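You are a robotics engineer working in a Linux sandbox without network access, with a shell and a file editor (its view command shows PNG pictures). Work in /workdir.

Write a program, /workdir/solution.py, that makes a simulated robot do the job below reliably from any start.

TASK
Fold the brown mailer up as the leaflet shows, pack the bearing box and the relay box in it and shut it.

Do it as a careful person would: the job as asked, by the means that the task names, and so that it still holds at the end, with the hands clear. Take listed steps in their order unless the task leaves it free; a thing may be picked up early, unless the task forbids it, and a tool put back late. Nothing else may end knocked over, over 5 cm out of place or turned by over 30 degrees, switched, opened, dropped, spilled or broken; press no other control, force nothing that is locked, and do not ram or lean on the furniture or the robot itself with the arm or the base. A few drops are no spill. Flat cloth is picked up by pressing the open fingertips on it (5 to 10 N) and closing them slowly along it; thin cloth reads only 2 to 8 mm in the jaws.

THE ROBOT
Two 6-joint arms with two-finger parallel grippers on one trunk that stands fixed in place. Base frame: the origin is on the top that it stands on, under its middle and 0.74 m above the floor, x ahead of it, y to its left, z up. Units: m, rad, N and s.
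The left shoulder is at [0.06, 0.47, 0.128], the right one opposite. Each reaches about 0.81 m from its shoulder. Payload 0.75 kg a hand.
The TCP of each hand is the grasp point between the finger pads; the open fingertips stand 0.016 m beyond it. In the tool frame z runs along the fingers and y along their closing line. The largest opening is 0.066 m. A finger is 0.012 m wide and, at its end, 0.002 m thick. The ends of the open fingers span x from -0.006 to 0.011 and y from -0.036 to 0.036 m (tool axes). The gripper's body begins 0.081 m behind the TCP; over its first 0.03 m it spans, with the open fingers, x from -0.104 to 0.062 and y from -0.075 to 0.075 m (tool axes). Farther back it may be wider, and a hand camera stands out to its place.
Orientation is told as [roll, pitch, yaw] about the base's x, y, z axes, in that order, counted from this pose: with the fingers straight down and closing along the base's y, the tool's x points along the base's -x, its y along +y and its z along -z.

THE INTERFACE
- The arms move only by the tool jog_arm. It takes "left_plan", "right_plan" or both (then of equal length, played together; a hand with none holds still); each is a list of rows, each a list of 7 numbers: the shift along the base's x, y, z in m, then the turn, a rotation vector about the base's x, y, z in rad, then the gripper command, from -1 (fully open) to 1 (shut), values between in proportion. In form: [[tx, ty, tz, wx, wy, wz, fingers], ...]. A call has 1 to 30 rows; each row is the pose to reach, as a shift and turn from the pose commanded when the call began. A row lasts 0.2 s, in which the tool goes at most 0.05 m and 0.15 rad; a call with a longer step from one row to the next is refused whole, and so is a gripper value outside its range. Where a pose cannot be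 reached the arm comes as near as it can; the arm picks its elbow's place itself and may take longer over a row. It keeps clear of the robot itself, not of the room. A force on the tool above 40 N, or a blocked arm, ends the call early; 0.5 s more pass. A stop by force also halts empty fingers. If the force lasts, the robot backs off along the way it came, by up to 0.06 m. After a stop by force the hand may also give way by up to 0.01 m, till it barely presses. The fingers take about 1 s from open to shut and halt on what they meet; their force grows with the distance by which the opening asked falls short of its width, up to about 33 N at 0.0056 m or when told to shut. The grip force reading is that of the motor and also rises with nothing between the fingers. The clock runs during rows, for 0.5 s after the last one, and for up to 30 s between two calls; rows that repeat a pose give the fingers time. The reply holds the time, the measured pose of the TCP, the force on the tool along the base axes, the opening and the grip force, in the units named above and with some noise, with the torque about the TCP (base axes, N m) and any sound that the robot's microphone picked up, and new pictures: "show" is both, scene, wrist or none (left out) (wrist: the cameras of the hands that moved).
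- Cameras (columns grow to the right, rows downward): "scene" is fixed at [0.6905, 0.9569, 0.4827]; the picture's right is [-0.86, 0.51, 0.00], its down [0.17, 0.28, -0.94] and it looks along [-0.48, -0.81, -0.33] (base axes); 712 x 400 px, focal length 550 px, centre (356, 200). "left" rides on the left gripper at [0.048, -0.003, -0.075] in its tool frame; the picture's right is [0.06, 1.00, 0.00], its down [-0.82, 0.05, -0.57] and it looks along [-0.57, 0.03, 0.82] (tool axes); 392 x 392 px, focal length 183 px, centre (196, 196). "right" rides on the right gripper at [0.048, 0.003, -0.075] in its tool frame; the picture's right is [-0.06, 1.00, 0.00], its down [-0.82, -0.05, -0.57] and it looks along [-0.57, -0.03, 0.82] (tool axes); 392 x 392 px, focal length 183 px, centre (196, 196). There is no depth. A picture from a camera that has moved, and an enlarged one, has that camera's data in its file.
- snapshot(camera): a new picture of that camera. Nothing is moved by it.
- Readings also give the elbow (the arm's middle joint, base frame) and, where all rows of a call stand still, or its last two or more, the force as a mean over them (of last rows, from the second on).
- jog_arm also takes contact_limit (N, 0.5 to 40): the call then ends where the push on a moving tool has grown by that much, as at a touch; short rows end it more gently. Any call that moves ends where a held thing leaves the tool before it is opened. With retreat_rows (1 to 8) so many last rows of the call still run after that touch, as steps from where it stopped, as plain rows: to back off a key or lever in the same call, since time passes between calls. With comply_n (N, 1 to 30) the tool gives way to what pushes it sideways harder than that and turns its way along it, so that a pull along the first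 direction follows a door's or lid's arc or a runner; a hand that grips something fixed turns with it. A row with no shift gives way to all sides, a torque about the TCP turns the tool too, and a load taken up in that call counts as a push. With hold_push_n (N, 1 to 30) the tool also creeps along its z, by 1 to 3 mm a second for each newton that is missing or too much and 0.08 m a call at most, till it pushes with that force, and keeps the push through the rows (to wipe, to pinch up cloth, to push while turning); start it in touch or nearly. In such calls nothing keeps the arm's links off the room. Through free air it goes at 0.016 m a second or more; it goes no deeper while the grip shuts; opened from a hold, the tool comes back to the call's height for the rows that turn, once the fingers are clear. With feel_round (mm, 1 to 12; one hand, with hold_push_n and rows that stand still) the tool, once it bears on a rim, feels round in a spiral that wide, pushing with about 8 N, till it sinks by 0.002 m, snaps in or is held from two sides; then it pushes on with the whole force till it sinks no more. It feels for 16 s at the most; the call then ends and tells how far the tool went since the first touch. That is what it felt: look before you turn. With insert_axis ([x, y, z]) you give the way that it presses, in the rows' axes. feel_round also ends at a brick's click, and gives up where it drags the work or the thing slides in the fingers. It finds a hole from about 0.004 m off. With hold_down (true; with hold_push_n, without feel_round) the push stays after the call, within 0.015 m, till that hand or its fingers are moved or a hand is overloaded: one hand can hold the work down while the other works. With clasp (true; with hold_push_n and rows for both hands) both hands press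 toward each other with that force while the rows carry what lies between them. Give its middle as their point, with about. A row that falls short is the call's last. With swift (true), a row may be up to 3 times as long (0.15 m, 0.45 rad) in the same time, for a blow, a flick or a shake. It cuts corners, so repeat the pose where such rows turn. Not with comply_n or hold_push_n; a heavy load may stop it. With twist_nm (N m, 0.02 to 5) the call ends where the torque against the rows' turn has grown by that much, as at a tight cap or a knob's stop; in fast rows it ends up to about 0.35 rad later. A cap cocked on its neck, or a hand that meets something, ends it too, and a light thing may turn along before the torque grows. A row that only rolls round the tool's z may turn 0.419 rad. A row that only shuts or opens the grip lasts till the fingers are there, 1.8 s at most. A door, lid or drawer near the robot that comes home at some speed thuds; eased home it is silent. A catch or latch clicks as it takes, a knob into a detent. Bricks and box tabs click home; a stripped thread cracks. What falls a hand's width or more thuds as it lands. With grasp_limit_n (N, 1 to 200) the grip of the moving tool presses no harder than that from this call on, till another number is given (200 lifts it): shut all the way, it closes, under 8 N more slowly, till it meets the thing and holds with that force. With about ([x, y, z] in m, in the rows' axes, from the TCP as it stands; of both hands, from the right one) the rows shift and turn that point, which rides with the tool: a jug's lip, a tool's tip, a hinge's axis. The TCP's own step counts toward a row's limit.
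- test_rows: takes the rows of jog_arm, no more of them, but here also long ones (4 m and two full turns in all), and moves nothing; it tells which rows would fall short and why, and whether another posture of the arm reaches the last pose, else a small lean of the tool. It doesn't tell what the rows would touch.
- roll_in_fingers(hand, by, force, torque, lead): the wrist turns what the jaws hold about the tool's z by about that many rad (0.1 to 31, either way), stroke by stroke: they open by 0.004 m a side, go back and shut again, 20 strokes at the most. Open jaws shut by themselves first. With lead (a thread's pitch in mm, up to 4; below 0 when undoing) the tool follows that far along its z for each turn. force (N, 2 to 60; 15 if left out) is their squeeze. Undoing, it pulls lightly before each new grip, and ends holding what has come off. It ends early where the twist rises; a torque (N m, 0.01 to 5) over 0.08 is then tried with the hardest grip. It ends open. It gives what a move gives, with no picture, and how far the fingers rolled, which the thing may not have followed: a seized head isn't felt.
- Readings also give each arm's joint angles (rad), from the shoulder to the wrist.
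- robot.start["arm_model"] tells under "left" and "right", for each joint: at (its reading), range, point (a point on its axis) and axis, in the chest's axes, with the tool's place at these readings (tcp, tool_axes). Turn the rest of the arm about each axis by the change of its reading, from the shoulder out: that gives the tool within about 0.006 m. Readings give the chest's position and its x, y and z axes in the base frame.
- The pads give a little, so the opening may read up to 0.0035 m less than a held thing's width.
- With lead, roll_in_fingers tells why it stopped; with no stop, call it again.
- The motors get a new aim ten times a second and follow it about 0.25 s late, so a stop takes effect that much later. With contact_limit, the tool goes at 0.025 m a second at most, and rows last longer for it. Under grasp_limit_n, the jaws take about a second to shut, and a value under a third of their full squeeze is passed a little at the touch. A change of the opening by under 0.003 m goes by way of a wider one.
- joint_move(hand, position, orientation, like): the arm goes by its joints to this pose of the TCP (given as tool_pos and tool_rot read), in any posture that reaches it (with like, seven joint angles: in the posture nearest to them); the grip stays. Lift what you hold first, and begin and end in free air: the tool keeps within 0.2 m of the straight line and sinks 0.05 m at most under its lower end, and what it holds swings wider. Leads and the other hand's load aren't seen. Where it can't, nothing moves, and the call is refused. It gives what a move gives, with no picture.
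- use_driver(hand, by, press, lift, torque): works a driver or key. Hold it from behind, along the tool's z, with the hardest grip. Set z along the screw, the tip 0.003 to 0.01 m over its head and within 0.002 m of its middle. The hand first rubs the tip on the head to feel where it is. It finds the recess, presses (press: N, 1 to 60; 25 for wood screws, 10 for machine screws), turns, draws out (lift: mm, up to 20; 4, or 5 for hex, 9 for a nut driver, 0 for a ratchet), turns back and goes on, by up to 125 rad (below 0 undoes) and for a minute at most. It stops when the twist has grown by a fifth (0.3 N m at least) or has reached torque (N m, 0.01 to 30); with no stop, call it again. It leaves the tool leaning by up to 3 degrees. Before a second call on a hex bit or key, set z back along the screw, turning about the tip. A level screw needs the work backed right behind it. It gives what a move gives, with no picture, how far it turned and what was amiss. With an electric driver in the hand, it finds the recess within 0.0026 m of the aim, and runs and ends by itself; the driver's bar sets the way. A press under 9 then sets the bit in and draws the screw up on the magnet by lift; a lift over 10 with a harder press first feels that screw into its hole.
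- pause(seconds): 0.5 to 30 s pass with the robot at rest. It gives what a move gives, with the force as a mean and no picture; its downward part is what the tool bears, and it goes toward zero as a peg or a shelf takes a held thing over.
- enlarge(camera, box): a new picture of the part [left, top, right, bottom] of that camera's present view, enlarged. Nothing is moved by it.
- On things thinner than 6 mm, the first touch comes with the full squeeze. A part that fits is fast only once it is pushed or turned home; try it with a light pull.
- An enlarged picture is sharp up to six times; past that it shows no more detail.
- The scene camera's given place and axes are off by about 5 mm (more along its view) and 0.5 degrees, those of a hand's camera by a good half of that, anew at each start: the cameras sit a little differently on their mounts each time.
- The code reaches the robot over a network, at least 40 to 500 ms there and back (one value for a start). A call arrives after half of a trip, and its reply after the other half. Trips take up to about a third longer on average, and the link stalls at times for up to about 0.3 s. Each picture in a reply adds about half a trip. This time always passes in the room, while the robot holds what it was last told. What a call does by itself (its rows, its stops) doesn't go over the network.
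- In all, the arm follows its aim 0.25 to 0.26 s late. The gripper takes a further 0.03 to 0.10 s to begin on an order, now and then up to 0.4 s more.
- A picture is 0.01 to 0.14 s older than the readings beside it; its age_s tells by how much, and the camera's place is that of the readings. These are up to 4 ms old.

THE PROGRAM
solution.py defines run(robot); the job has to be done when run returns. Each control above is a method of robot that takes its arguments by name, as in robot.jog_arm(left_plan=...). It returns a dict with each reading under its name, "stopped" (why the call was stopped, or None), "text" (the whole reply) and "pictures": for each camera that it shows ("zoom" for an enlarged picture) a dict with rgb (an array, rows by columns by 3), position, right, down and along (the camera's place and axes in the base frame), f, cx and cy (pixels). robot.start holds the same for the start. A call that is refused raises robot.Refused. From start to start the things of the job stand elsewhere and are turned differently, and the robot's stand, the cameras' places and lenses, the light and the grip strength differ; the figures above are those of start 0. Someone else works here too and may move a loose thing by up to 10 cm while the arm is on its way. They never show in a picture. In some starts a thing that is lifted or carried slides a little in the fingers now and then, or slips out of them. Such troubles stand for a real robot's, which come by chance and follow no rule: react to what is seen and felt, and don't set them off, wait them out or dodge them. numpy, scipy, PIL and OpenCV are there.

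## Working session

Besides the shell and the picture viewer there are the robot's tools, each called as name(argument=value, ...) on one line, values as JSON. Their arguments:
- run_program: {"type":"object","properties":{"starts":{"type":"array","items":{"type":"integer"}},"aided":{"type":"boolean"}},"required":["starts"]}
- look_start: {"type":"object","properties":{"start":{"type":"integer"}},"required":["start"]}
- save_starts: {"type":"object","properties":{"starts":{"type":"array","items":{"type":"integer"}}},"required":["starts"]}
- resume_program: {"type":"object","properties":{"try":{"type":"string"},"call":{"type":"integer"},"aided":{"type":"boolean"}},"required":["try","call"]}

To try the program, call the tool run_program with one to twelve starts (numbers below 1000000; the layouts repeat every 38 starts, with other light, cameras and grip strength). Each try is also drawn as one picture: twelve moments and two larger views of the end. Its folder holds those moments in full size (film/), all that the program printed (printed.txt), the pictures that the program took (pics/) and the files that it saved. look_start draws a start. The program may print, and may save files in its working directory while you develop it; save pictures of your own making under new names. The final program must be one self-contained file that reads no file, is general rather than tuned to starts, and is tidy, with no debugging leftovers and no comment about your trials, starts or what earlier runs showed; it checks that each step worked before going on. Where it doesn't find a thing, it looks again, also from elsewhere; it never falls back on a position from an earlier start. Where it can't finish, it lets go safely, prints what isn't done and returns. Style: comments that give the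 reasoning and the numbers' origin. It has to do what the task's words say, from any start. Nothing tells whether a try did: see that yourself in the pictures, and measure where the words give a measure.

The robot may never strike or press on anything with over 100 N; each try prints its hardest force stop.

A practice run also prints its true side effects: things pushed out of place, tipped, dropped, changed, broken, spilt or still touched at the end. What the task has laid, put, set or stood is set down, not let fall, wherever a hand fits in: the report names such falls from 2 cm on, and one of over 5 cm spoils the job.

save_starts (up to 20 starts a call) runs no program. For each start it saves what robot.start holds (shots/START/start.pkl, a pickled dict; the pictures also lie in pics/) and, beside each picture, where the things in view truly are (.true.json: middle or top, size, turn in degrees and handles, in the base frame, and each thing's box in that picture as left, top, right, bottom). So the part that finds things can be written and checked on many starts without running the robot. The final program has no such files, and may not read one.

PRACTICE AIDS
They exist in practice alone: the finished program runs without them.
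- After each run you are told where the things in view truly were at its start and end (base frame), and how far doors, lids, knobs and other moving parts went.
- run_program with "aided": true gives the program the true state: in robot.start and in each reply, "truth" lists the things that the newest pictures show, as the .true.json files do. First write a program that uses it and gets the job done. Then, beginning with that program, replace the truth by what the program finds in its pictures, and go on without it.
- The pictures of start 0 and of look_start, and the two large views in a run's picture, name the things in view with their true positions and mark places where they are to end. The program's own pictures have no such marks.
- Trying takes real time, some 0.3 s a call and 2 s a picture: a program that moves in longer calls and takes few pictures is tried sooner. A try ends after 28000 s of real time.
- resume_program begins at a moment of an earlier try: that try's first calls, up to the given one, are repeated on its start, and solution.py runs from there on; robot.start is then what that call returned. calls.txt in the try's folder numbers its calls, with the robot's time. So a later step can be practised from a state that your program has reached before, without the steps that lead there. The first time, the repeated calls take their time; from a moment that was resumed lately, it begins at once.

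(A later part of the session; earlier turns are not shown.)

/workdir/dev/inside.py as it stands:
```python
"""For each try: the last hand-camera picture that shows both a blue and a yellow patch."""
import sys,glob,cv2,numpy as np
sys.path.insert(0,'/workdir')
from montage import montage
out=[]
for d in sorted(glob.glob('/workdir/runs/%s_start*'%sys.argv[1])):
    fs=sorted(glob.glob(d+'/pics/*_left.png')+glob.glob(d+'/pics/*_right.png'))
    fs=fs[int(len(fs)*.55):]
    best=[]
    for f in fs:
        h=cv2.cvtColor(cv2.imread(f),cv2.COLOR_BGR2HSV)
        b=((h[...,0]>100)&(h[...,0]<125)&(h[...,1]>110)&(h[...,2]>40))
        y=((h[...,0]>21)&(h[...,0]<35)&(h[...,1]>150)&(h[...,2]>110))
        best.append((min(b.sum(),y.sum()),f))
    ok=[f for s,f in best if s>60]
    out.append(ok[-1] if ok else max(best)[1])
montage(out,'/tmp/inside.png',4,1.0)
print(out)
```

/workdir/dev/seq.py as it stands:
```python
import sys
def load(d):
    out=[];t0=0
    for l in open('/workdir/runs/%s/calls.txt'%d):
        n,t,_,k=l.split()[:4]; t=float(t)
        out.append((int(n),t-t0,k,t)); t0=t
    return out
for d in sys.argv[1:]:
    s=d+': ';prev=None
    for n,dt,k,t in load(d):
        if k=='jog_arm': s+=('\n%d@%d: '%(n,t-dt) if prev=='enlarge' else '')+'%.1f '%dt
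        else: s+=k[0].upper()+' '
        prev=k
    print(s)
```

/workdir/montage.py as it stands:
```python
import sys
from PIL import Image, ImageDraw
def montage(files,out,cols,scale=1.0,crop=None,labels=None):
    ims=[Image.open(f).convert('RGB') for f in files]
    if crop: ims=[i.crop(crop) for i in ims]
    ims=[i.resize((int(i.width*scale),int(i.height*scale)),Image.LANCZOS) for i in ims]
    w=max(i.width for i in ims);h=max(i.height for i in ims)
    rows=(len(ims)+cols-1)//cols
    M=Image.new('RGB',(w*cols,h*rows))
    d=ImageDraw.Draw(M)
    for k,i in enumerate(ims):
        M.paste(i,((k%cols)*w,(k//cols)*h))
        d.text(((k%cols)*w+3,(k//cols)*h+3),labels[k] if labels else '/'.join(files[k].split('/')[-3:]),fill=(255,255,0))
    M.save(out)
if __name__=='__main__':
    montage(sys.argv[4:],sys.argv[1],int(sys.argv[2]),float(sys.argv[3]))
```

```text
truly, at the start (base frame, m): brown mailer middle [0.16, -0.004, 0.002], turned 99.0 degrees; bearing box middle [0.03, -0.255, 0.008], turned -55.0 degrees; brown mailer inside top [0.156, -0.004, 0.003], turned 99.0 degrees; relay box middle [0.026, 0.191, 0.009], turned -130.0 degrees; brown mailer front wall middle [0.242, 0.009, 0.002], turned to 0.0 degrees (shut 90.0, open 0.0); brown mailer right front ear middle [0.223, 0.121, 0.002], turned to -0.0 degrees (shut 90.0, open 0.0); brown mailer left front ear middle [0.259, -0.103, 0.002], turned to -0.0 degrees (shut 90.0, open 0.0); brown mailer right outer wall middle [0.14, 0.118, 0.002], turned to -0.0 degrees (shut 90.0, open 0.0); brown mailer left inner wall middle [0.189, -0.19, 0.002], turned to 0.0 degrees (shut 90.0, open 0.0); brown mailer left wall top middle [0.184, -0.158, 0.002], turned to 0.0 degrees (shut 90.0, open 0.0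); brown mailer right wall top middle [0.135, 0.15, 0.002], turned to 0.0 degrees (shut 90.0, open 0.0); brown mailer left outer wall middle [0.179, -0.125, 0.002], turned to -0.0 degrees (shut 90.0, open 0.0); brown mailer right inner wall middle [0.13, 0.182, 0.002], turned to 0.0 degrees (shut 90.0, open 0.0); brown mailer left back ear middle [0.096, -0.129, 0.002], turned to 0.0 degrees (shut 90.0, open 0.0); brown mailer back wall middle [0.077, -0.017, 0.002], turned to -0.0 degrees (shut 90.0, open 0.0); brown mailer right back ear middle [0.06, 0.095, 0.002], turned to 0.0 degrees (shut 90.0, open 0.0)
truly, at the end (base frame, m): brown mailer middle [0.221, -0.002, 0.002], turned 86.0 degrees; brown mailer right wall top middle [0.227, 0.088, 0.061], turned to 90.9 degrees (shut 90.0, open 0.0); brown mailer left wall top middle [0.215, -0.092, 0.061], turned to 89.5 degrees (shut 90.0, open 0.0); brown mailer right outer wall middle [0.227, 0.092, 0.031], turned to 89.5 degrees (shut 90.0, open 0.0); brown mailer left outer wall middle [0.215, -0.095, 0.031], turned to 89.5 degrees (shut 90.0, open 0.0); brown mailer right lid wing middle [0.223, 0.078, 0.037], turned to 95.3 degrees (shut 90.0, open 0.0); brown mailer left lid wing middle [0.213, -0.082, 0.037], turned to 95.0 degrees (shut 90.0, open 0.0); brown mailer right inner wall middle [0.226, 0.084, 0.031], turned to 88.4 degrees (shut 90.0, open 0.0); brown mailer left inner wall middle [0.215, -0.088, 0.032], turned to 89.8 degrees (shut 90.0, open 0.0); brown mailer lid middle [0.219, -0.002, 0.059], turned to 92.7 degrees (shut 90.0, open 0.0); brown mailer back wall middle [0.167, 0.002, 0.031], turned to 89.3 degrees (shut 90.0, open 0.0); brown mailer tuck flap middle [0.271, -0.005, 0.031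], turned to 86.7 degrees (shut 90.0, open 0.0); brown mailer front wall middle [0.274, -0.005, 0.031], turned to 91.3 degrees (shut 90.0, open 0.0)
truly, parts that move: brown mailer front wall turns from 90 (shut) to 0 (open) degrees: 0 at the start, 0 to 154.3 on the way, 91.3 at the end; brown mailer right front ear turns from 90 (shut) to 0 (open) degrees: -0 at the start, -50.9 to 158.1 on the way, 89.5 at the end; brown mailer left front ear turns from 90 (shut) to 0 (open) degrees: -0 at the start, -50.9 to 157.8 on the way, 89.5 at the end; brown mailer right outer wall turns from 90 (shut) to 0 (open) degrees: -0 at the start, -0.2 to 90.5 on the way, 89.5 at the end; brown mailer left inner wall turns from 90 (shut) to 0 (open) degrees: 0 at the start, 0 to 109.4 on the way, 89.8 at the end; brown mailer left wall top turns from 90 (shut) to 0 (open) degrees: 0 at the start, 0 to 93 on the way, 89.5 at the end; brown mailer right wall top turns from 90 (shut) to 0 (open) degrees: 0 at the start, 0 to 98 on the way, 90.9 at the end; brown mailer left outer wall turns from 90 (shut) to 0 (open) degrees: -0 at the start, -0.2 to 90.6 on the way, 89.5 at the end
The mailer is folded, packed and shut.

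start 19004: the program ran to its end; ended at 913 s after 460 calls; force stops 0; side effects: none; picture: runs/134_start19004/film.png
truly, at the start (base frame, m): brown mailer middle [0.229, -0.033, 0.002], turned 63.0 degrees; bearing box middle [0.037, -0.208, 0.008], turned 58.0 degrees; brown mailer inside top [0.225, -0.032, 0.003], turned 63.0 degrees; relay box middle [0.181, 0.291, 0.009], turned -88.0 degrees; brown mailer right inner wall middle [0.314, 0.134, 0.002], turned to 0.0 degrees (shut 90.0, open 0.0); brown mailer right wall top middle [0.299, 0.106, 0.002], turned to 0.0 degrees (shut 90.0, open 0.0); brown mailer front wall middle [0.303, -0.071, 0.002], turned to 0.0 degrees (shut 90.0, open 0.0); brown mailer left front ear middle [0.251, -0.172, 0.002], turned to -0.0 degrees (shut 90.0, open 0.0); brown mailer right outer wall middle [0.285, 0.076, 0.002], turned to -0.0 degrees (shut 90.0, open 0.0); brown mailer right front ear middle [0.354, 0.031, 0.002], turned to -0.0 degrees (shut 90.0, open 0.0); brown mailer right back ear middle [0.207, 0.105, 0.002], turned to 0.0 degrees (shut 90.0, open 0.0); brown mailer left outer wall middle [0.173, -0.143, 0.002], turned to -0.0 degrees (shut 90.0, open 0.0); brown mailer left wall top middle [0.159, -0.172, 0.002], turned to 0.0 degrees (shut 90.0, open 0.0); brown mailer left inner wall middle [0.144, -0.201, 0.002], turned to 0.0 degrees (shut 90.0, open 0.0); brown mailer right lid wing middle [0.128, 0.134, 0.002], turned to 0.0 degrees (shut 90.0, open 0.0); brown mailer back wall middle [0.154, 0.004, 0.002], turned to -0.0 degrees (shut 90.0, open 0.0)
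truly, at the end (base frame, m): brown mailer left wall top middle [0.215, -0.096, 0.061], turned to 87.1 degrees (shut 90.0, open 0.0); brown mailer right wall top middle [0.238, 0.082, 0.06], turned to 91.1 degrees (shut 90.0, open 0.0); brown mailer left outer wall middle [0.214, -0.1, 0.031], turned to 89.5 degrees (shut 90.0, open 0.0); brown mailer left lid wing middle [0.214, -0.086, 0.037], turned to 94.4 degrees (shut 90.0, open 0.0); brown mailer left inner wall middle [0.215, -0.093, 0.032], turned to 92.2 degrees (shut 90.0, open 0.0); brown mailer right outer wall middle [0.238, 0.086, 0.031], turned to 89.5 degrees (shut 90.0, open 0.0); brown mailer right lid wing middle [0.234, 0.073, 0.037], turned to 94.8 degrees (shut 90.0, open 0.0); brown mailer right inner wall middle [0.237, 0.079, 0.031], turned to 88.2 degrees (shut 90.0, open 0.0); brown mailer lid middle [0.224, -0.007, 0.059], turned to 92.6 degrees (shut 90.0, open 0.0); brown mailer tuck flap middle [0.276, -0.013, 0.031], turned to 86.8 degrees (shut 90.0, open 0.0); brown mailer front wall middle [0.279, -0.014, 0.031], turned to 91.1 degrees (shut 90.0, open 0.0); brown mailer back wall middle [0.173, 0.0, 0.031], turned to 89.5 degrees (shut 90.0, open 0.0)
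truly, parts that move: brown mailer right inner wall turns from 90 (shut) to 0 (open) degrees: 0 at the start, 0 to 110.3 on the way, 88.2 at the end; brown mailer right wall top turns from 90 (shut) to 0 (open) degrees: 0 at the start, 0 to 97.4 on the way, 91.1 at the end; brown mailer front wall turns from 90 (shut) to 0 (open) degrees: 0 at the start, 0 to 148.8 on the way, 91.1 at the end; brown mailer left front ear turns from 90 (shut) to 0 (open) degrees: -0 at the start, -29.3 to 158.9 on the way, 89.5 at the end; brown mailer right outer wall turns from 90 (shut) to 0 (open) degrees: -0 at the start, -0.2 to 90.5 on the way, 89.5 at the end; brown mailer right front ear turns from 90 (shut) to 0 (open) degrees: -0 at the start, -29.3 to 157.2 on the way, 89.5 at the end; brown mailer right back ear turns from 90 (shut) to 0 (open) degrees: 0 at the start, 0 to 172 on the way, 89.5 at the end; brown mailer left outer wall turns from 90 (shut) to 0 (open) degrees: -0 at the start, -0.2 to 90.7 on the way, 89.5 at the end
The mailer is folded, packed and shut.

start 19005: the program ran to its end; ended at 941 s after 474 calls; force stops 0; side effects: none; picture: runs/134_start19005/film.png
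truly, at the start (base frame, m): brown mailer middle [0.142, -0.005, 0.002], turned -95.0 degrees; bearing box middle [0.232, 0.26, 0.008], turned -59.0 degrees; brown mailer inside top [0.146, -0.005, 0.003], turned -95.0 degrees; relay box middle [0.235, -0.252, 0.009], turned 166.0 degrees; brown mailer right lid wing middle [0.298, -0.123, 0.002], turned to 0.0 degrees (shut 90.0, open 0.0); brown mailer right back ear middle [0.214, -0.126, 0.002], turned to 0.0 degrees (shut 90.0, open 0.0); leaflet middle [0.513, -0.084, 0.133], turned -98.0 degrees; brown mailer left lid wing middle [0.317, 0.083, 0.002], turned to 0.0 degrees (shut 90.0, open 0.0); brown mailer lid middle [0.307, -0.02, 0.002], turned to -0.0 degrees (shut 90.0, open 0.0); brown mailer tuck flap middle [0.385, -0.027, 0.002], turned to -0.0 degrees (shut 90.0, open 0.0); brown mailer left back ear middle [0.234, 0.101, 0.002], turned to 0.0 degrees (shut 90.0, open 0.0); brown mailer back wall middle [0.226, -0.013, 0.002], turned to -0.0 degrees (shut 90.0, open 0.0); brown mailer right outer wall middle [0.131, -0.128, 0.002], turned to -0.0 degrees (shut 90.0, open 0.0); brown mailer right wall top middle [0.128, -0.16, 0.002], turned to 0.0 degrees (shut 90.0, open 0.0); brown mailer right inner wall middle [0.125, -0.192, 0.002], turned to 0.0 degrees (shut 90.0, open 0.0); brown mailer left wall top middle [0.156, 0.15, 0.002], turned to 0.0 degrees (shut 90.0, open 0.0)
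truly, at the end (base frame, m): brown mailer middle [0.213, -0.007, 0.002], turned 84.0 degrees; brown mailer left wall top middle [0.203, -0.097, 0.061], turned to 90.3 degrees (shut 90.0, open 0.0); brown mailer right wall top middle [0.222, 0.083, 0.061], turned to 89.1 degrees (shut 90.0, open 0.0); brown mailer left outer wall middle [0.202, -0.1, 0.031], turned to 89.5 degrees (shut 90.0, open 0.0); brown mailer left lid wing middle [0.202, -0.086, 0.037], turned to 94.6 degrees (shut 90.0, open 0.0); brown mailer right outer wall middle [0.223, 0.086, 0.031], turned to 89.5 degrees (shut 90.0, open 0.0); brown mailer left inner wall middle [0.203, -0.093, 0.032], turned to 89.0 degrees (shut 90.0, open 0.0); brown mailer right lid wing middle [0.219, 0.073, 0.037], turned to 94.7 degrees (shut 90.0, open 0.0); brown mailer right inner wall middle [0.222, 0.079, 0.032], turned to 90.2 degrees (shut 90.0, open 0.0); brown mailer lid middle [0.211, -0.007, 0.059], turned to 92.5 degrees (shut 90.0, open 0.0); brown mailer front wall middle [0.266, -0.013, 0.031], turned to 90.8 degrees (shut 90.0, open 0.0); brown mailer back wall middle [0.159, -0.001, 0.031], turned to 89.7 degrees (shut 90.0, open 0.0); leaflet middle [0.513, -0.084, 0.133], turned -98.0 degrees
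truly, parts that move: brown mailer right lid wing turns from 90 (shut) to 0 (open) degrees: 0 at the start, -0.2 to 172 on the way, 94.7 at the end; brown mailer right back ear turns from 90 (shut) to 0 (open) degrees: 0 at the start, 0 to 172 on the way, 89.5 at the end; brown mailer left lid wing turns from 90 (shut) to 0 (open) degrees: 0 at the start, 0 to 172 on the way, 94.6 at the end; brown mailer lid turns from 90 (shut) to 0 (open) degrees: -0 at the start, -14.9 to 96.3 on the way, 92.5 at the end; brown mailer tuck flap turns from 90 (shut) to 0 (open) degrees: -0 at the start, -0 to 106.4 on the way, 87 at the end; brown mailer left back ear turns from 90 (shut) to 0 (open) degrees: 0 at the start, 0 to 172 on the way, 89.5 at the end; brown mailer back wall turns from 90 (shut) to 0 (open) degrees: -0 at the start, -0.1 to 92.6 on the way, 89.7 at the end; brown mailer right outer wall turns from 90 (shut) to 0 (open) degrees: -0 at the start, -0.2 to 90.6 on the way, 89.5 at the end
The mailer is folded, packed and shut.

start 19015: the program ran to its end; ended at 1071 s after 436 calls; force stops 0; side effects: none; picture: runs/134_start19015/film.png
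truly, at the start (base frame, m): brown mailer middle [0.168, -0.023, 0.002], turned 90.0 degrees; bearing box middle [0.031, -0.185, 0.008], turned 96.0 degrees; brown mailer inside top [0.164, -0.023, 0.003], turned 90.0 degrees; relay box middle [0.049, 0.185, 0.009], turned -166.0 degrees; brown mailer right front ear middle [0.25, 0.09, 0.002], turned to -0.0 degrees (shut 90.0, open 0.0); brown mailer front wall middle [0.251, -0.023, 0.002], turned to 0.0 degrees (shut 90.0, open 0.0); brown mailer right outer wall middle [0.168, 0.1, 0.002], turned to -0.0 degrees (shut 90.0, open 0.0); brown mailer right wall top middle [0.168, 0.133, 0.002], turned to 0.0 degrees (shut 90.0, open 0.0); brown mailer right inner wall middle [0.168, 0.165, 0.002], turned to 0.0 degrees (shut 90.0, open 0.0); brown mailer left front ear middle [0.249, -0.137, 0.002], turned to -0.0 degrees (shut 90.0, open 0.0); brown mailer left inner wall middle [0.167, -0.211, 0.002], turned to 0.0 degrees (shut 90.0, open 0.0); brown mailer left wall top middle [0.167, -0.179, 0.002], turned to 0.0 degrees (shut 90.0, open 0.0); brown mailer left outer wall middle [0.167, -0.146, 0.002], turned to -0.0 degrees (shut 90.0, open 0.0); brown mailer right back ear middle [0.086, 0.091, 0.002], turned to 0.0 degrees (shut 90.0, open 0.0); brown mailer left back ear middle [0.085, -0.137, 0.002], turned to 0.0 degrees (shut 90.0, open 0.0); brown mailer back wall middle [0.084, -0.023, 0.002], turned to -0.0 degrees (shut 90.0, open 0.0)
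truly, at the end (base frame, m): brown mailer left wall top middle [0.212, -0.091, 0.061], turned to 88.7 degrees (shut 90.0, open 0.0); brown mailer right wall top middle [0.235, 0.088, 0.061], turned to 90.8 degrees (shut 90.0, open 0.0); brown mailer left outer wall middle [0.212, -0.094, 0.031], turned to 89.5 degrees (shut 90.0, open 0.0); brown mailer right outer wall middle [0.236, 0.091, 0.031], turned to 89.5 degrees (shut 90.0, open 0.0); brown mailer left lid wing middle [0.211, -0.08, 0.037], turned to 95.6 degrees (shut 90.0, open 0.0); brown mailer left inner wall middle [0.213, -0.087, 0.032], turned to 90.6 degrees (shut 90.0, open 0.0); brown mailer right lid wing middle [0.232, 0.078, 0.037], turned to 95.9 degrees (shut 90.0, open 0.0); brown mailer right inner wall middle [0.235, 0.084, 0.031], turned to 88.5 degrees (shut 90.0, open 0.0); brown mailer lid middle [0.222, -0.001, 0.059], turned to 92.8 degrees (shut 90.0, open 0.0); brown mailer tuck flap middle [0.274, -0.008, 0.031], turned to 86.7 degrees (shut 90.0, open 0.0); brown mailer front wall middle [0.277, -0.008, 0.031], turned to 91.2 degrees (shut 90.0, open 0.0); brown mailer back wall middle [0.17, 0.005, 0.031], turned to 89.3 degrees (shut 90.0, open 0.0)
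truly, parts that move: brown mailer right front ear turns from 90 (shut) to 0 (open) degrees: -0 at the start, -44.3 to 157.5 on the way, 89.5 at the end; brown mailer front wall turns from 90 (shut) to 0 (open) degrees: 0 at the start, 0 to 152.4 on the way, 91.2 at the end; brown mailer right outer wall turns from 90 (shut) to 0 (open) degrees: -0 at the start, -0.2 to 90.5 on the way, 89.5 at the end; brown mailer right wall top turns from 90 (shut) to 0 (open) degrees: 0 at the start, 0 to 98.1 on the way, 90.8 at the end; brown mailer right inner wall turns from 90 (shut) to 0 (open) degrees: 0 at the start, 0 to 109.2 on the way, 88.5 at the end; brown mailer left front ear turns from 90 (shut) to 0 (open) degrees: -0 at the start, -44.3 to 159.1 on the way, 89.5 at the end; brown mailer left inner wall turns from 90 (shut) to 0 (open) degrees: 0 at the start, 0 to 109.2 on the way, 90.6 at the end; brown mailer left wall top turns from 90 (shut) to 0 (open) degrees: 0 at the start, 0 to 93.7 on the way, 88.7 at the end
The mailer is folded, packed and shut.
```

```bash
cd /workdir && python3 dev/inside.py 134 >/dev/null; python3 -c "
import glob,sys
from montage import montage
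from PIL import Image
fs=[sorted(glob.glob(d+'/film/*.png'))[-1] for d in sorted(glob.glob('/workdir/runs/134_*'))]
montage(fs,'/tmp/end.png',4,380/Image.open(fs[0]).size[0])
"; cmp solution.py dev/sol_133.py && echo same; sed -n 1,40p solution.py; grep -n -i -E "open\(|truth|debug|print\(|start [0-9]|trial|earlier run|TODO|imwrite|\.save" solution.py; python3 -m pyflakes solution.py 2>&1 | head; python3 dev/seq.py 133_start15218 | cut -c1-170
```

```text
same
"""Fold the roll-end mailer, pack the two small boxes in it and shut it.

Inside this file lengths are in mm, angles in degrees and forces in N, except
for the arms' joint angles (rad). The mailer's frame has its origin on the table
under the middle of the floor, x along the floor and y toward the lid. Of two
like parts, "+" is the one at +x, which the left hand works on.

Card springs back by about half of a fold, or by 0.4 of it if the fold is held
for 10 to 20 s. So a panel that has to stand by itself is folded far past square.

A jointed model of the mailer is fitted to the pictures before and after every
step. All fingertip goals are told in that model's frame and follow from its
measures: side walls at x = 85 to 95, front and back wall at y = -54 and 54,
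all about 60 high, and a lid 105 long.
"""
import re
from collections import namedtuple

import cv2
import numpy as np
from scipy.optimize import least_squares
from scipy.spatial.transform import Rotation


class Failed(Exception):
    """A step did not work and cannot be put right."""


# ------------------------------------------------------------------ geometry

X_AXIS, Y_AXIS, Z_AXIS = np.eye(3)


def sin(angle):
    return np.sin(np.radians(angle))


def cos(angle):
    return np.cos(np.radians(angle))

1802:        print("The mailer is folded, packed and shut.")
1804:        print("Stopped: %s. Not done: %s." % (trouble, "; ".join(name for name, _ in steps)))
1808:        print("The hands could not be taken away: %s" % trouble)
python3.13: No module named pyflakes
133_start15218: 3.9 S S E 
5@4: 5.0 S S 2.3 S S 2.4 S S 2.2 S S 2.3 S S 2.9 S S E 
24@28: 4.7 S 3.6 S 2.8 3.5 4.4 S 3.8 S 2.7 3.5 1.1 S S E 
40@60: 3.9 1.2 0.9 3.3 1.5 3.5 S S E 
49@75: 3.9 1.1 1.2 0.9 2.1 1.5 3.5 S S E 
59@90: 2.6 1.3 1.1 1.6 3.2 1.1 1.3 2.1 S S E 
70@105: 1.6 S S E 
74@107: 4.0 1.0 1.2 1.3 0.9 2.0 1.5 3.5 S S E 
85@123: 3.5 1.3 1.1 1.1 1.3 1.1 1.4 1.3 2.1 3.2 1.6 1.7 1.9 5.3 P 5.1 3.3 S S E 
105@181: 3.8 1.4 1.3 1.1 1.0 S E 
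112@190: 3.6 1.4 1.3 1.1 1.6 2.9 1.1 1.5 3.8 S E 
123@208: 3.7 1.4 1.3 1.1 1.7 3.3 1.1 1.5 3.9 S E 
134@228: 4.1 1.0 6.8 0.8 2.3 3.5 S E 
142@247: 1.9 2.7 5.9 P 4.5 3.4 S E 
150@276: 2.5 3.3 3.3 1.5 1.2 1.1 1.1 S E 
159@291: 3.4 1.5 1.3 1.0 1.7 3.4 1.6 1.5 3.6 S E 
170@310: 3.5 1.5 1.3 1.0 1.7 3.4 1.0 1.5 3.7 S E 
181@329: 4.4 1.1 6.7 0.8 2.5 3.3 S E 
189@348: 1.9 2.7 5.9 P 4.4 3.5 S E 
197@378: 2.5 3.5 1.1 S S E 
203@386: 2.9 3.4 3.3 S E 
208@396: 4.7 3.1 4.7 E 
212@408: 12.6 2.7 1.1 0.8 1.9 1.5 S E 
220@429: 2.3 1.1 S E 
224@433: 3.9 1.1 6.7 4.1 1.8 3.5 S E S E 
234@456: 4.5 2.2 4.3 2.3 2.2 0.9 1.7 2.3 1.6 1.6 3.5 S E 
247@483: 2.1 1.2 1.3 1.1 1.5 1.8 1.1 S E 
256@494: 3.7 1.4 1.3 1.1 2.5 3.5 S E 
264@508: 3.9 1.0 6.8 4.0 1.9 3.5 S E 
272@529: 4.4 2.3 4.3 2.2 2.4 0.9 1.7 2.8 1.5 1.7 3.5 S E 
285@557: 2.0 1.3 1.3 1.1 1.4 1.9 1.1 S E 
294@568: 1.8 3.5 1.0 S S E 
300@575: 5.3 S 1.9 1.3 0.9 1.6 4.5 1.5 6.7 0.9 S 6.8 S 3.8 S 2.0 1.2 0.9 4.9 1.4 6.8 0.8 S 1.6 S 3.8 2.1 2.8 1.5 2.1 1.5 1.2 S E 
334@646: 2.2 3.5 5.5 S 2.0 1.3 0.8 4.7 1.5 6.7 0.9 S 2.5 S 2.0 1.2 0.9 1.9 1.4 1.9 S 3.2 S 4.3 2.4 2.9 1.5 1.9 1.4 1.5 S E 
366@707: 2.2 3.5 3.3 1.2 1.1 1.3 1.1 1.1 S E 
376@722: 2.2 2.7 6.7 1.3 3.9 2.4 S E 
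384@742: 2.7 4.5 2.7 4.0 1.2 S E 
391@758: 1.9 3.5 1.1 S S E 
397@765: 3.7 1.2 1.3 1.2 1.1 S E 
404@774: 2.2 2.8 6.7 1.3 3.9 2.4 S E 
412@793: 2.8 4.3 2.7 4.0 1.2 S E 
419@809: 3.4 3.2 6.8 3.2 5.1 2.1 S E 
427@833: 3.4 3.3 1.8 2.9 P 2.6 1.7 1.9 S E 
437@862: 3.6 6.3 1.9 5.9 1.6 1.7 S E 
445@883: 14.4 3.5 1.0 S S E 
451@903: 3.9 1.3 5.7 3.0 1.5 3.7 S S E 
460@922: 1.7 1.3 
```

View /tmp/inside.png

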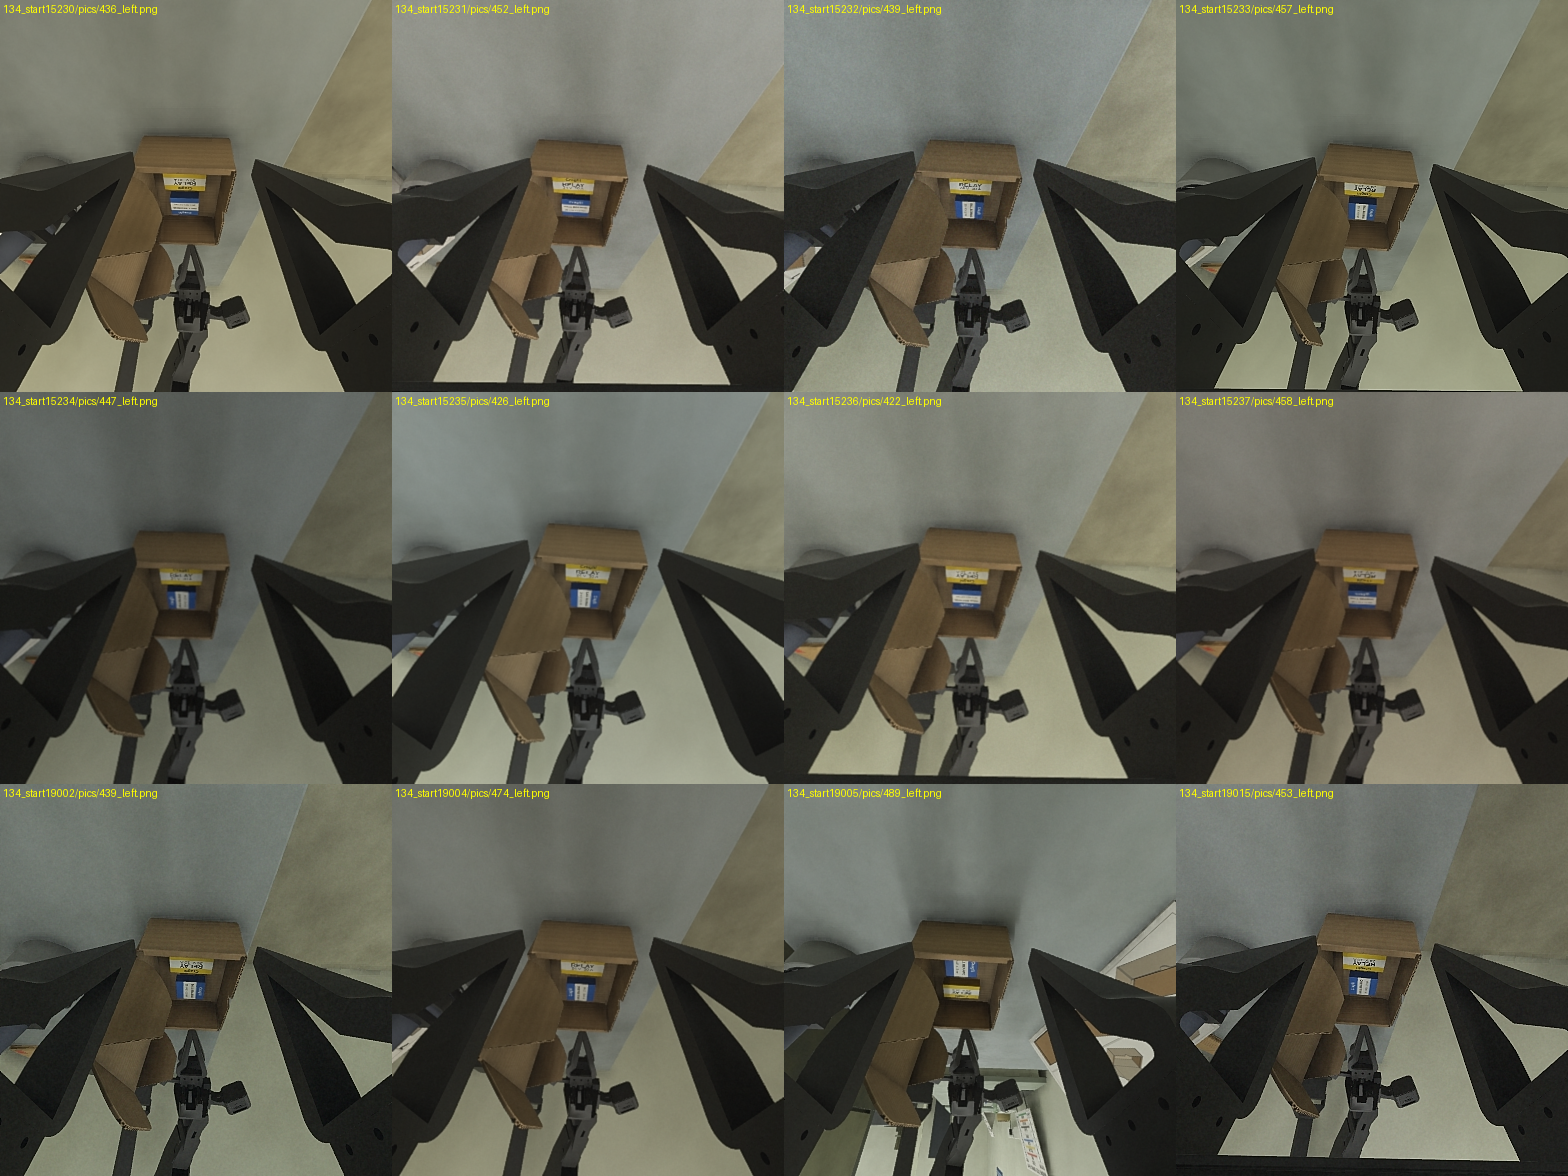

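View /tmp/end.png

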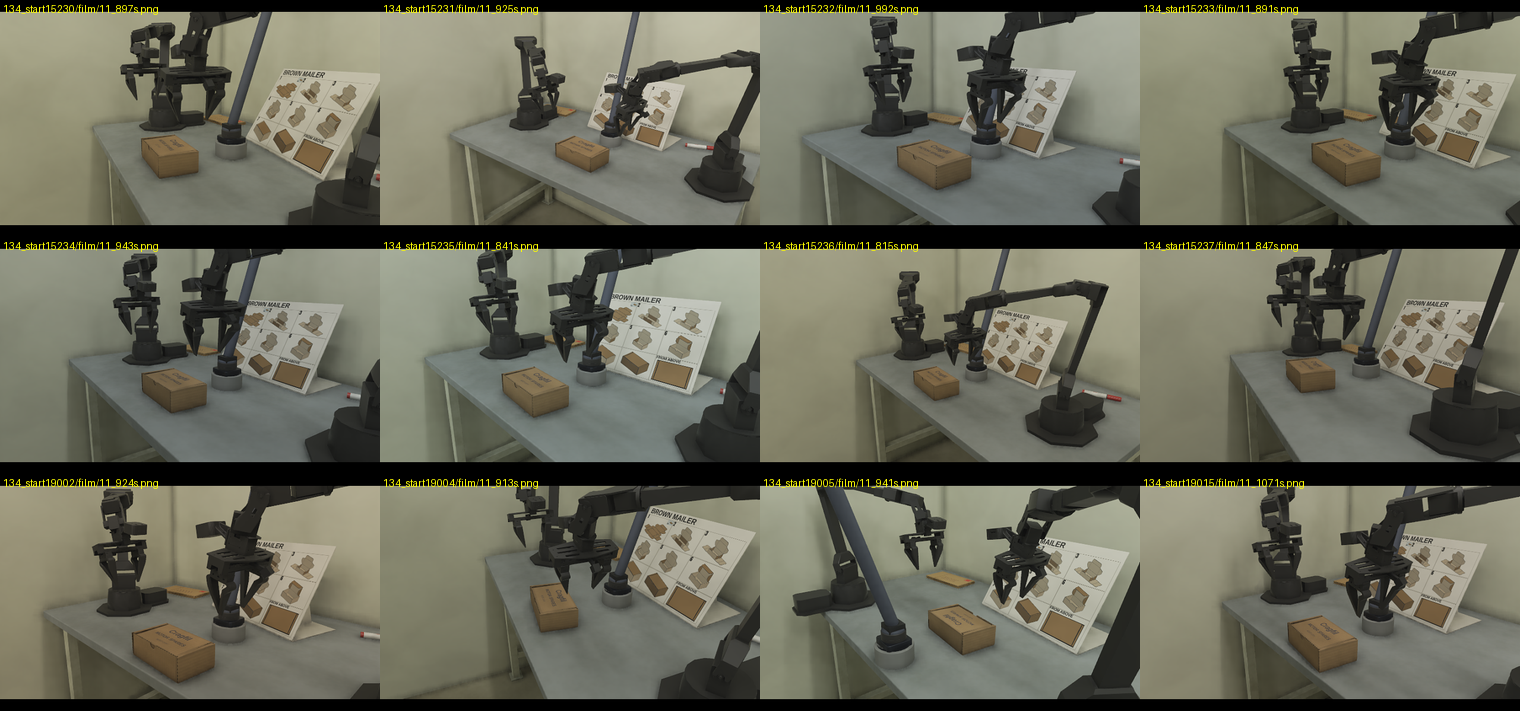

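```bash
cd /workdir && for d in runs/133_* runs/134_*; do cmp -s solution.py $d/solution.py && echo same; done | sort | uniq -c; cat runs/13[34]_*/printed.txt | sort | uniq -c
for d in runs/133_* runs/134_*; do b=$(basename $d); echo "== $b"; python3 dev/seq.py $b | awk -F'[@:]' '$2>450' | grep -E 'S [0-9]' | cut -d: -f2 | cut -c1-200; done
```

```text
     24 same
     24 The mailer is folded, packed and shut.
== 133_start15218
 5.3 S 1.9 1.3 0.9 1.6 4.5 1.5 6.7 0.9 S 6.8 S 3.8 S 2.0 1.2 0.9 4.9 1.4 6.8 0.8 S 1.6 S 3.8 2.1 2.8 1.5 2.1 1.5 1.2 S E 
 2.2 3.5 5.5 S 2.0 1.3 0.8 4.7 1.5 6.7 0.9 S 2.5 S 2.0 1.2 0.9 1.9 1.4 1.9 S 3.2 S 4.3 2.4 2.9 1.5 1.9 1.4 1.5 S E 
== 133_start15219
 5.7 S 2.3 1.6 1.1 1.7 3.9 1.7 7.0 1.1 S 1.9 S 4.3 2.3 3.1 1.7 2.6 1.7 1.5 S E 
 2.6 3.7 5.1 S 2.3 1.6 1.1 3.7 1.7 7.0 1.1 S 1.7 S 4.5 2.2 3.1 1.7 2.1 1.7 1.8 S E 
== 133_start15220
 5.2 S 1.8 1.0 1.1 0.8 3.6 1.4 6.6 0.8 S 6.7 0.8 S 1.8 1.2 0.8 2.1 1.4 6.7 0.7 S 1.0 S 3.9 1.7 2.8 1.4 2.0 1.3 1.2 S E 
 2.0 3.4 4.8 S 1.8 0.9 1.2 0.8 1.8 1.3 1.8 S 3.6 S 3.9 2.8 2.8 1.3 1.8 1.4 1.4 S E 
== 133_start15221
 5.5 S 1.9 1.3 0.8 2.7 1.4 6.8 0.8 S 1.3 S 1.9 1.3 0.8 1.7 1.4 1.9 S 1.1 S 3.9 2.0 2.9 1.4 2.2 1.5 1.3 S E 
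 2.1 3.5 5.1 S 1.9 1.2 0.9 2.6 1.5 6.8 0.8 S 1.6 S 4.2 2.0 2.9 1.4 1.8 1.5 1.4 S E 
== 133_start15222
 5.3 S 1.9 1.3 0.9 2.6 1.6 6.7 0.9 S 1.5 S 3.9 2.1 2.9 1.4 2.1 1.5 1.3 S E 
 2.2 3.5 4.9 S 1.9 1.3 0.8 4.1 1.5 6.7 0.9 S 6.7 S 3.6 S 2.0 1.3 0.8 3.9 1.5 6.8 0.8 S 1.3 S 2.0 1.0 1.4 0.8 1.7 1.5 1.9 S 1.4 S 4.2 1.9 2.9 1.5 1.8 1.5 1.9 S E 
== 133_start15223
 5.7 S 2.1 1.4 1.0 2.6 1.6 6.8 1.0 S 1.3 S 4.1 2.0 3.0 1.6 2.2 1.6 1.4 S E 
 2.4 3.5 5.1 S 2.1 1.4 1.0 2.8 1.6 6.8 1.0 S 1.3 S 4.3 2.0 3.1 1.6 2.0 1.6 1.6 S E 
== 133_start15224
 5.4 S 1.9 1.2 0.8 3.6 1.5 6.7 0.8 S 1.7 S 3.9 2.2 2.8 1.4 2.2 1.4 1.3 S E 
 2.1 3.4 5.0 S 1.9 1.2 0.8 2.4 1.4 1.9 S 3.7 S 4.2 3.1 2.8 1.4 1.8 1.4 1.4 S E 
== 133_start15225
 5.9 S 2.2 1.5 1.1 4.6 1.7 6.9 1.1 S 7.1 1.3 S 2.2 1.5 1.0 2.0 1.9 6.9 1.1 S 1.4 S 1.5 S 4.3 2.3 3.1 1.7 2.2 1.7 1.4 S E 
 2.5 3.7 5.4 S 4.1 1.4 1.1 1.6 1.7 5.0 S 2.2 1.5 1.0 3.0 1.6 6.9 1.1 S 1.6 S 4.6 2.0 3.1 1.6 2.1 1.6 1.6 S E 
== 133_start15226
 5.5 S 2.1 1.3 1.0 2.2 1.6 6.9 0.9 S 1.7 S 4.2 2.1 3.0 1.6 2.1 1.6 1.3 S E 
 3.3 3.6 5.0 S 2.1 1.1 1.4 1.0 3.6 1.5 6.9 0.9 S 3.8 S 4.5 2.9 3.0 1.6 1.9 1.6 1.5 S E 
== 133_start15227
 5.5 S 2.1 1.3 1.0 2.5 1.5 6.8 1.0 S 3.3 S 4.1 2.5 3.0 1.5 2.1 1.6 1.3 S E 
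 2.3 3.6 4.9 S 2.0 1.4 0.9 3.5 1.6 7.0 0.9 S 3.7 S 4.3 2.9 3.0 1.5 2.1 1.6 1.5 S E 
== 133_start15228
 5.5 S 1.9 1.2 0.7 2.6 1.4 6.7 0.8 S 1.0 S 3.8 1.8 2.8 1.4 2.0 1.4 1.2 S E 
 2.0 3.5 4.8 S 1.9 1.2 0.7 2.4 1.4 6.7 0.7 S 4.3 S 4.0 3.6 2.8 1.4 1.8 1.4 1.4 S E 
== 133_start15229
 5.3 S 1.9 1.2 0.7 1.8 1.4 1.8 S 3.1 S 3.9 2.3 2.8 1.4 2.4 1.4 1.2 S E 
 2.3 3.3 5.1 S 1.9 1.1 0.8 4.4 1.4 6.6 0.7 S 1.4 S 4.1 1.9 2.8 1.4 1.8 1.3 1.4 S E 
== 134_start15230
 5.5 S 2.1 1.4 1.0 2.0 1.5 2.0 S 3.6 S 4.2 2.8 3.1 1.6 2.2 1.5 1.4 S E 
 2.4 3.4 5.0 S 2.1 1.4 1.0 1.8 1.6 2.0 S 3.7 S 4.4 3.2 3.0 1.6 2.1 1.6 1.6 S E 
== 134_start15231
 5.6 S 2.2 1.3 0.9 1.6 1.5 5.2 S 2.1 1.3 1.0 2.6 1.5 6.9 0.9 S 1.7 S 4.1 2.4 3.0 1.6 2.1 1.5 1.4 S E 
 3.1 3.5 5.2 S 2.0 1.4 1.0 1.7 3.4 1.6 6.8 1.0 S 4.3 S 4.3 3.5 3.0 1.5 2.0 1.5 1.6 S E 
== 134_start15232
 5.9 S 2.3 1.4 1.6 1.2 4.0 1.7 7.0 1.2 S 2.0 S 4.4 2.4 3.2 1.7 2.4 1.7 1.5 S E 
 3.4 3.8 5.2 S 2.4 1.3 1.6 1.1 3.0 1.7 7.0 1.2 S 3.6 S 4.6 2.5 3.2 1.8 2.1 2.0 1.7 S E 
== 134_start15233
 5.3 S 2.0 1.2 0.9 3.4 1.5 1.9 S 3.2 S 4.0 2.5 2.8 1.5 2.0 1.5 1.2 S E 
 2.2 3.4 4.9 S 1.9 1.3 0.9 1.6 2.7 1.4 6.7 0.9 S 4.5 S 4.2 3.7 2.8 1.5 2.1 1.5 1.5 S E 
== 134_start15234
 4.6 S 2.2 1.5 1.0 1.6 1.6 3.8 S 2.2 1.4 1.2 2.6 1.6 2.1 S 1.4 S 4.0 2.0 3.1 1.6 2.3 1.6 1.4 S E 
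 2.4 3.4 5.0 S 2.2 1.5 1.0 2.5 1.6 6.9 1.0 S 2.0 S 4.4 2.2 3.1 1.6 2.0 1.7 1.6 S E 
== 134_start15235
 5.3 S 2.1 1.3 0.9 1.7 3.2 1.5 6.7 0.9 S 1.2 S 4.0 1.9 2.8 1.5 2.1 1.5 1.2 S E 
 2.2 3.5 4.9 S 1.9 1.3 0.9 1.6 3.7 1.5 6.9 1.0 S 1.4 S 4.3 2.0 2.9 1.5 1.9 1.5 1.4 S E 
== 134_start15236
 5.2 S 1.9 1.2 0.8 1.7 2.8 1.4 6.7 0.8 S 1.7 S 4.0 2.5 2.9 1.4 2.1 1.4 1.2 S E 
 3.3 3.4 5.1 S 1.9 1.3 0.8 2.4 1.4 6.7 0.8 S 1.7 S 4.1 2.2 2.9 1.4 2.0 1.4 1.4 S E 
== 134_start15237
 5.1 S 1.9 1.2 0.8 1.6 3.6 1.4 6.7 0.8 S 1.2 S 3.9 1.8 2.9 1.4 2.0 1.4 1.2 S E 
 2.1 3.4 4.9 S 1.8 1.3 0.8 3.2 1.4 1.8 S 1.4 S 3.9 2.0 2.8 1.4 1.9 1.4 1.4 S E 
== 134_start19002
 5.4 S 2.1 1.3 1.0 3.8 1.5 6.9 1.0 S 3.4 S 4.1 2.6 2.9 1.6 2.2 1.6 1.3 S E 
 3.2 3.6 5.0 S 2.1 1.4 0.9 1.8 3.8 1.6 6.8 1.0 S 3.7 S 4.5 3.0 2.9 1.6 2.1 1.6 1.6 S E 
== 134_start19004
 5.2 S 1.9 1.3 0.8 1.4 3.7 1.4 6.7 0.8 S 6.7 S 3.1 S 1.9 1.3 0.8 2.8 1.5 6.7 0.8 S 6.7 S 3.0 S 1.9 1.2 0.8 2.5 1.4 6.7 0.8 S 3.1 S 3.9 2.3 2.8 1.4 2.1 1.4 1.2 S E 
 2.1 3.4 4.9 S 2.0 1.2 0.8 1.8 1.5 1.8 S 4.5 S 4.1 3.8 2.8 1.5 1.8 1.5 1.4 S E 
== 134_start19005
 5.3 S 2.0 1.3 0.9 2.3 1.4 1.9 S 3.1 S 4.0 2.5 2.9 1.4 2.1 1.5 1.3 S E 
 2.2 3.5 4.9 S 2.1 1.3 0.9 2.3 1.5 1.9 S 1.3 S 4.2 1.9 2.9 1.4 1.9 1.5 1.5 S E 
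== 134_start19015
 5.7 S 2.5 1.7 1.2 1.8 4.3 1.8 7.1 1.2 S 1.7 S 4.5 2.5 3.2 1.8 2.7 1.8 1.6 S E 
 2.7 3.9 5.3 S 2.5 1.7 1.2 2.2 3.9 1.8 7.1 1.4 S 1.9 S 4.5 2.4 3.3 1.8 2.3 1.8 1.9 S E 
```

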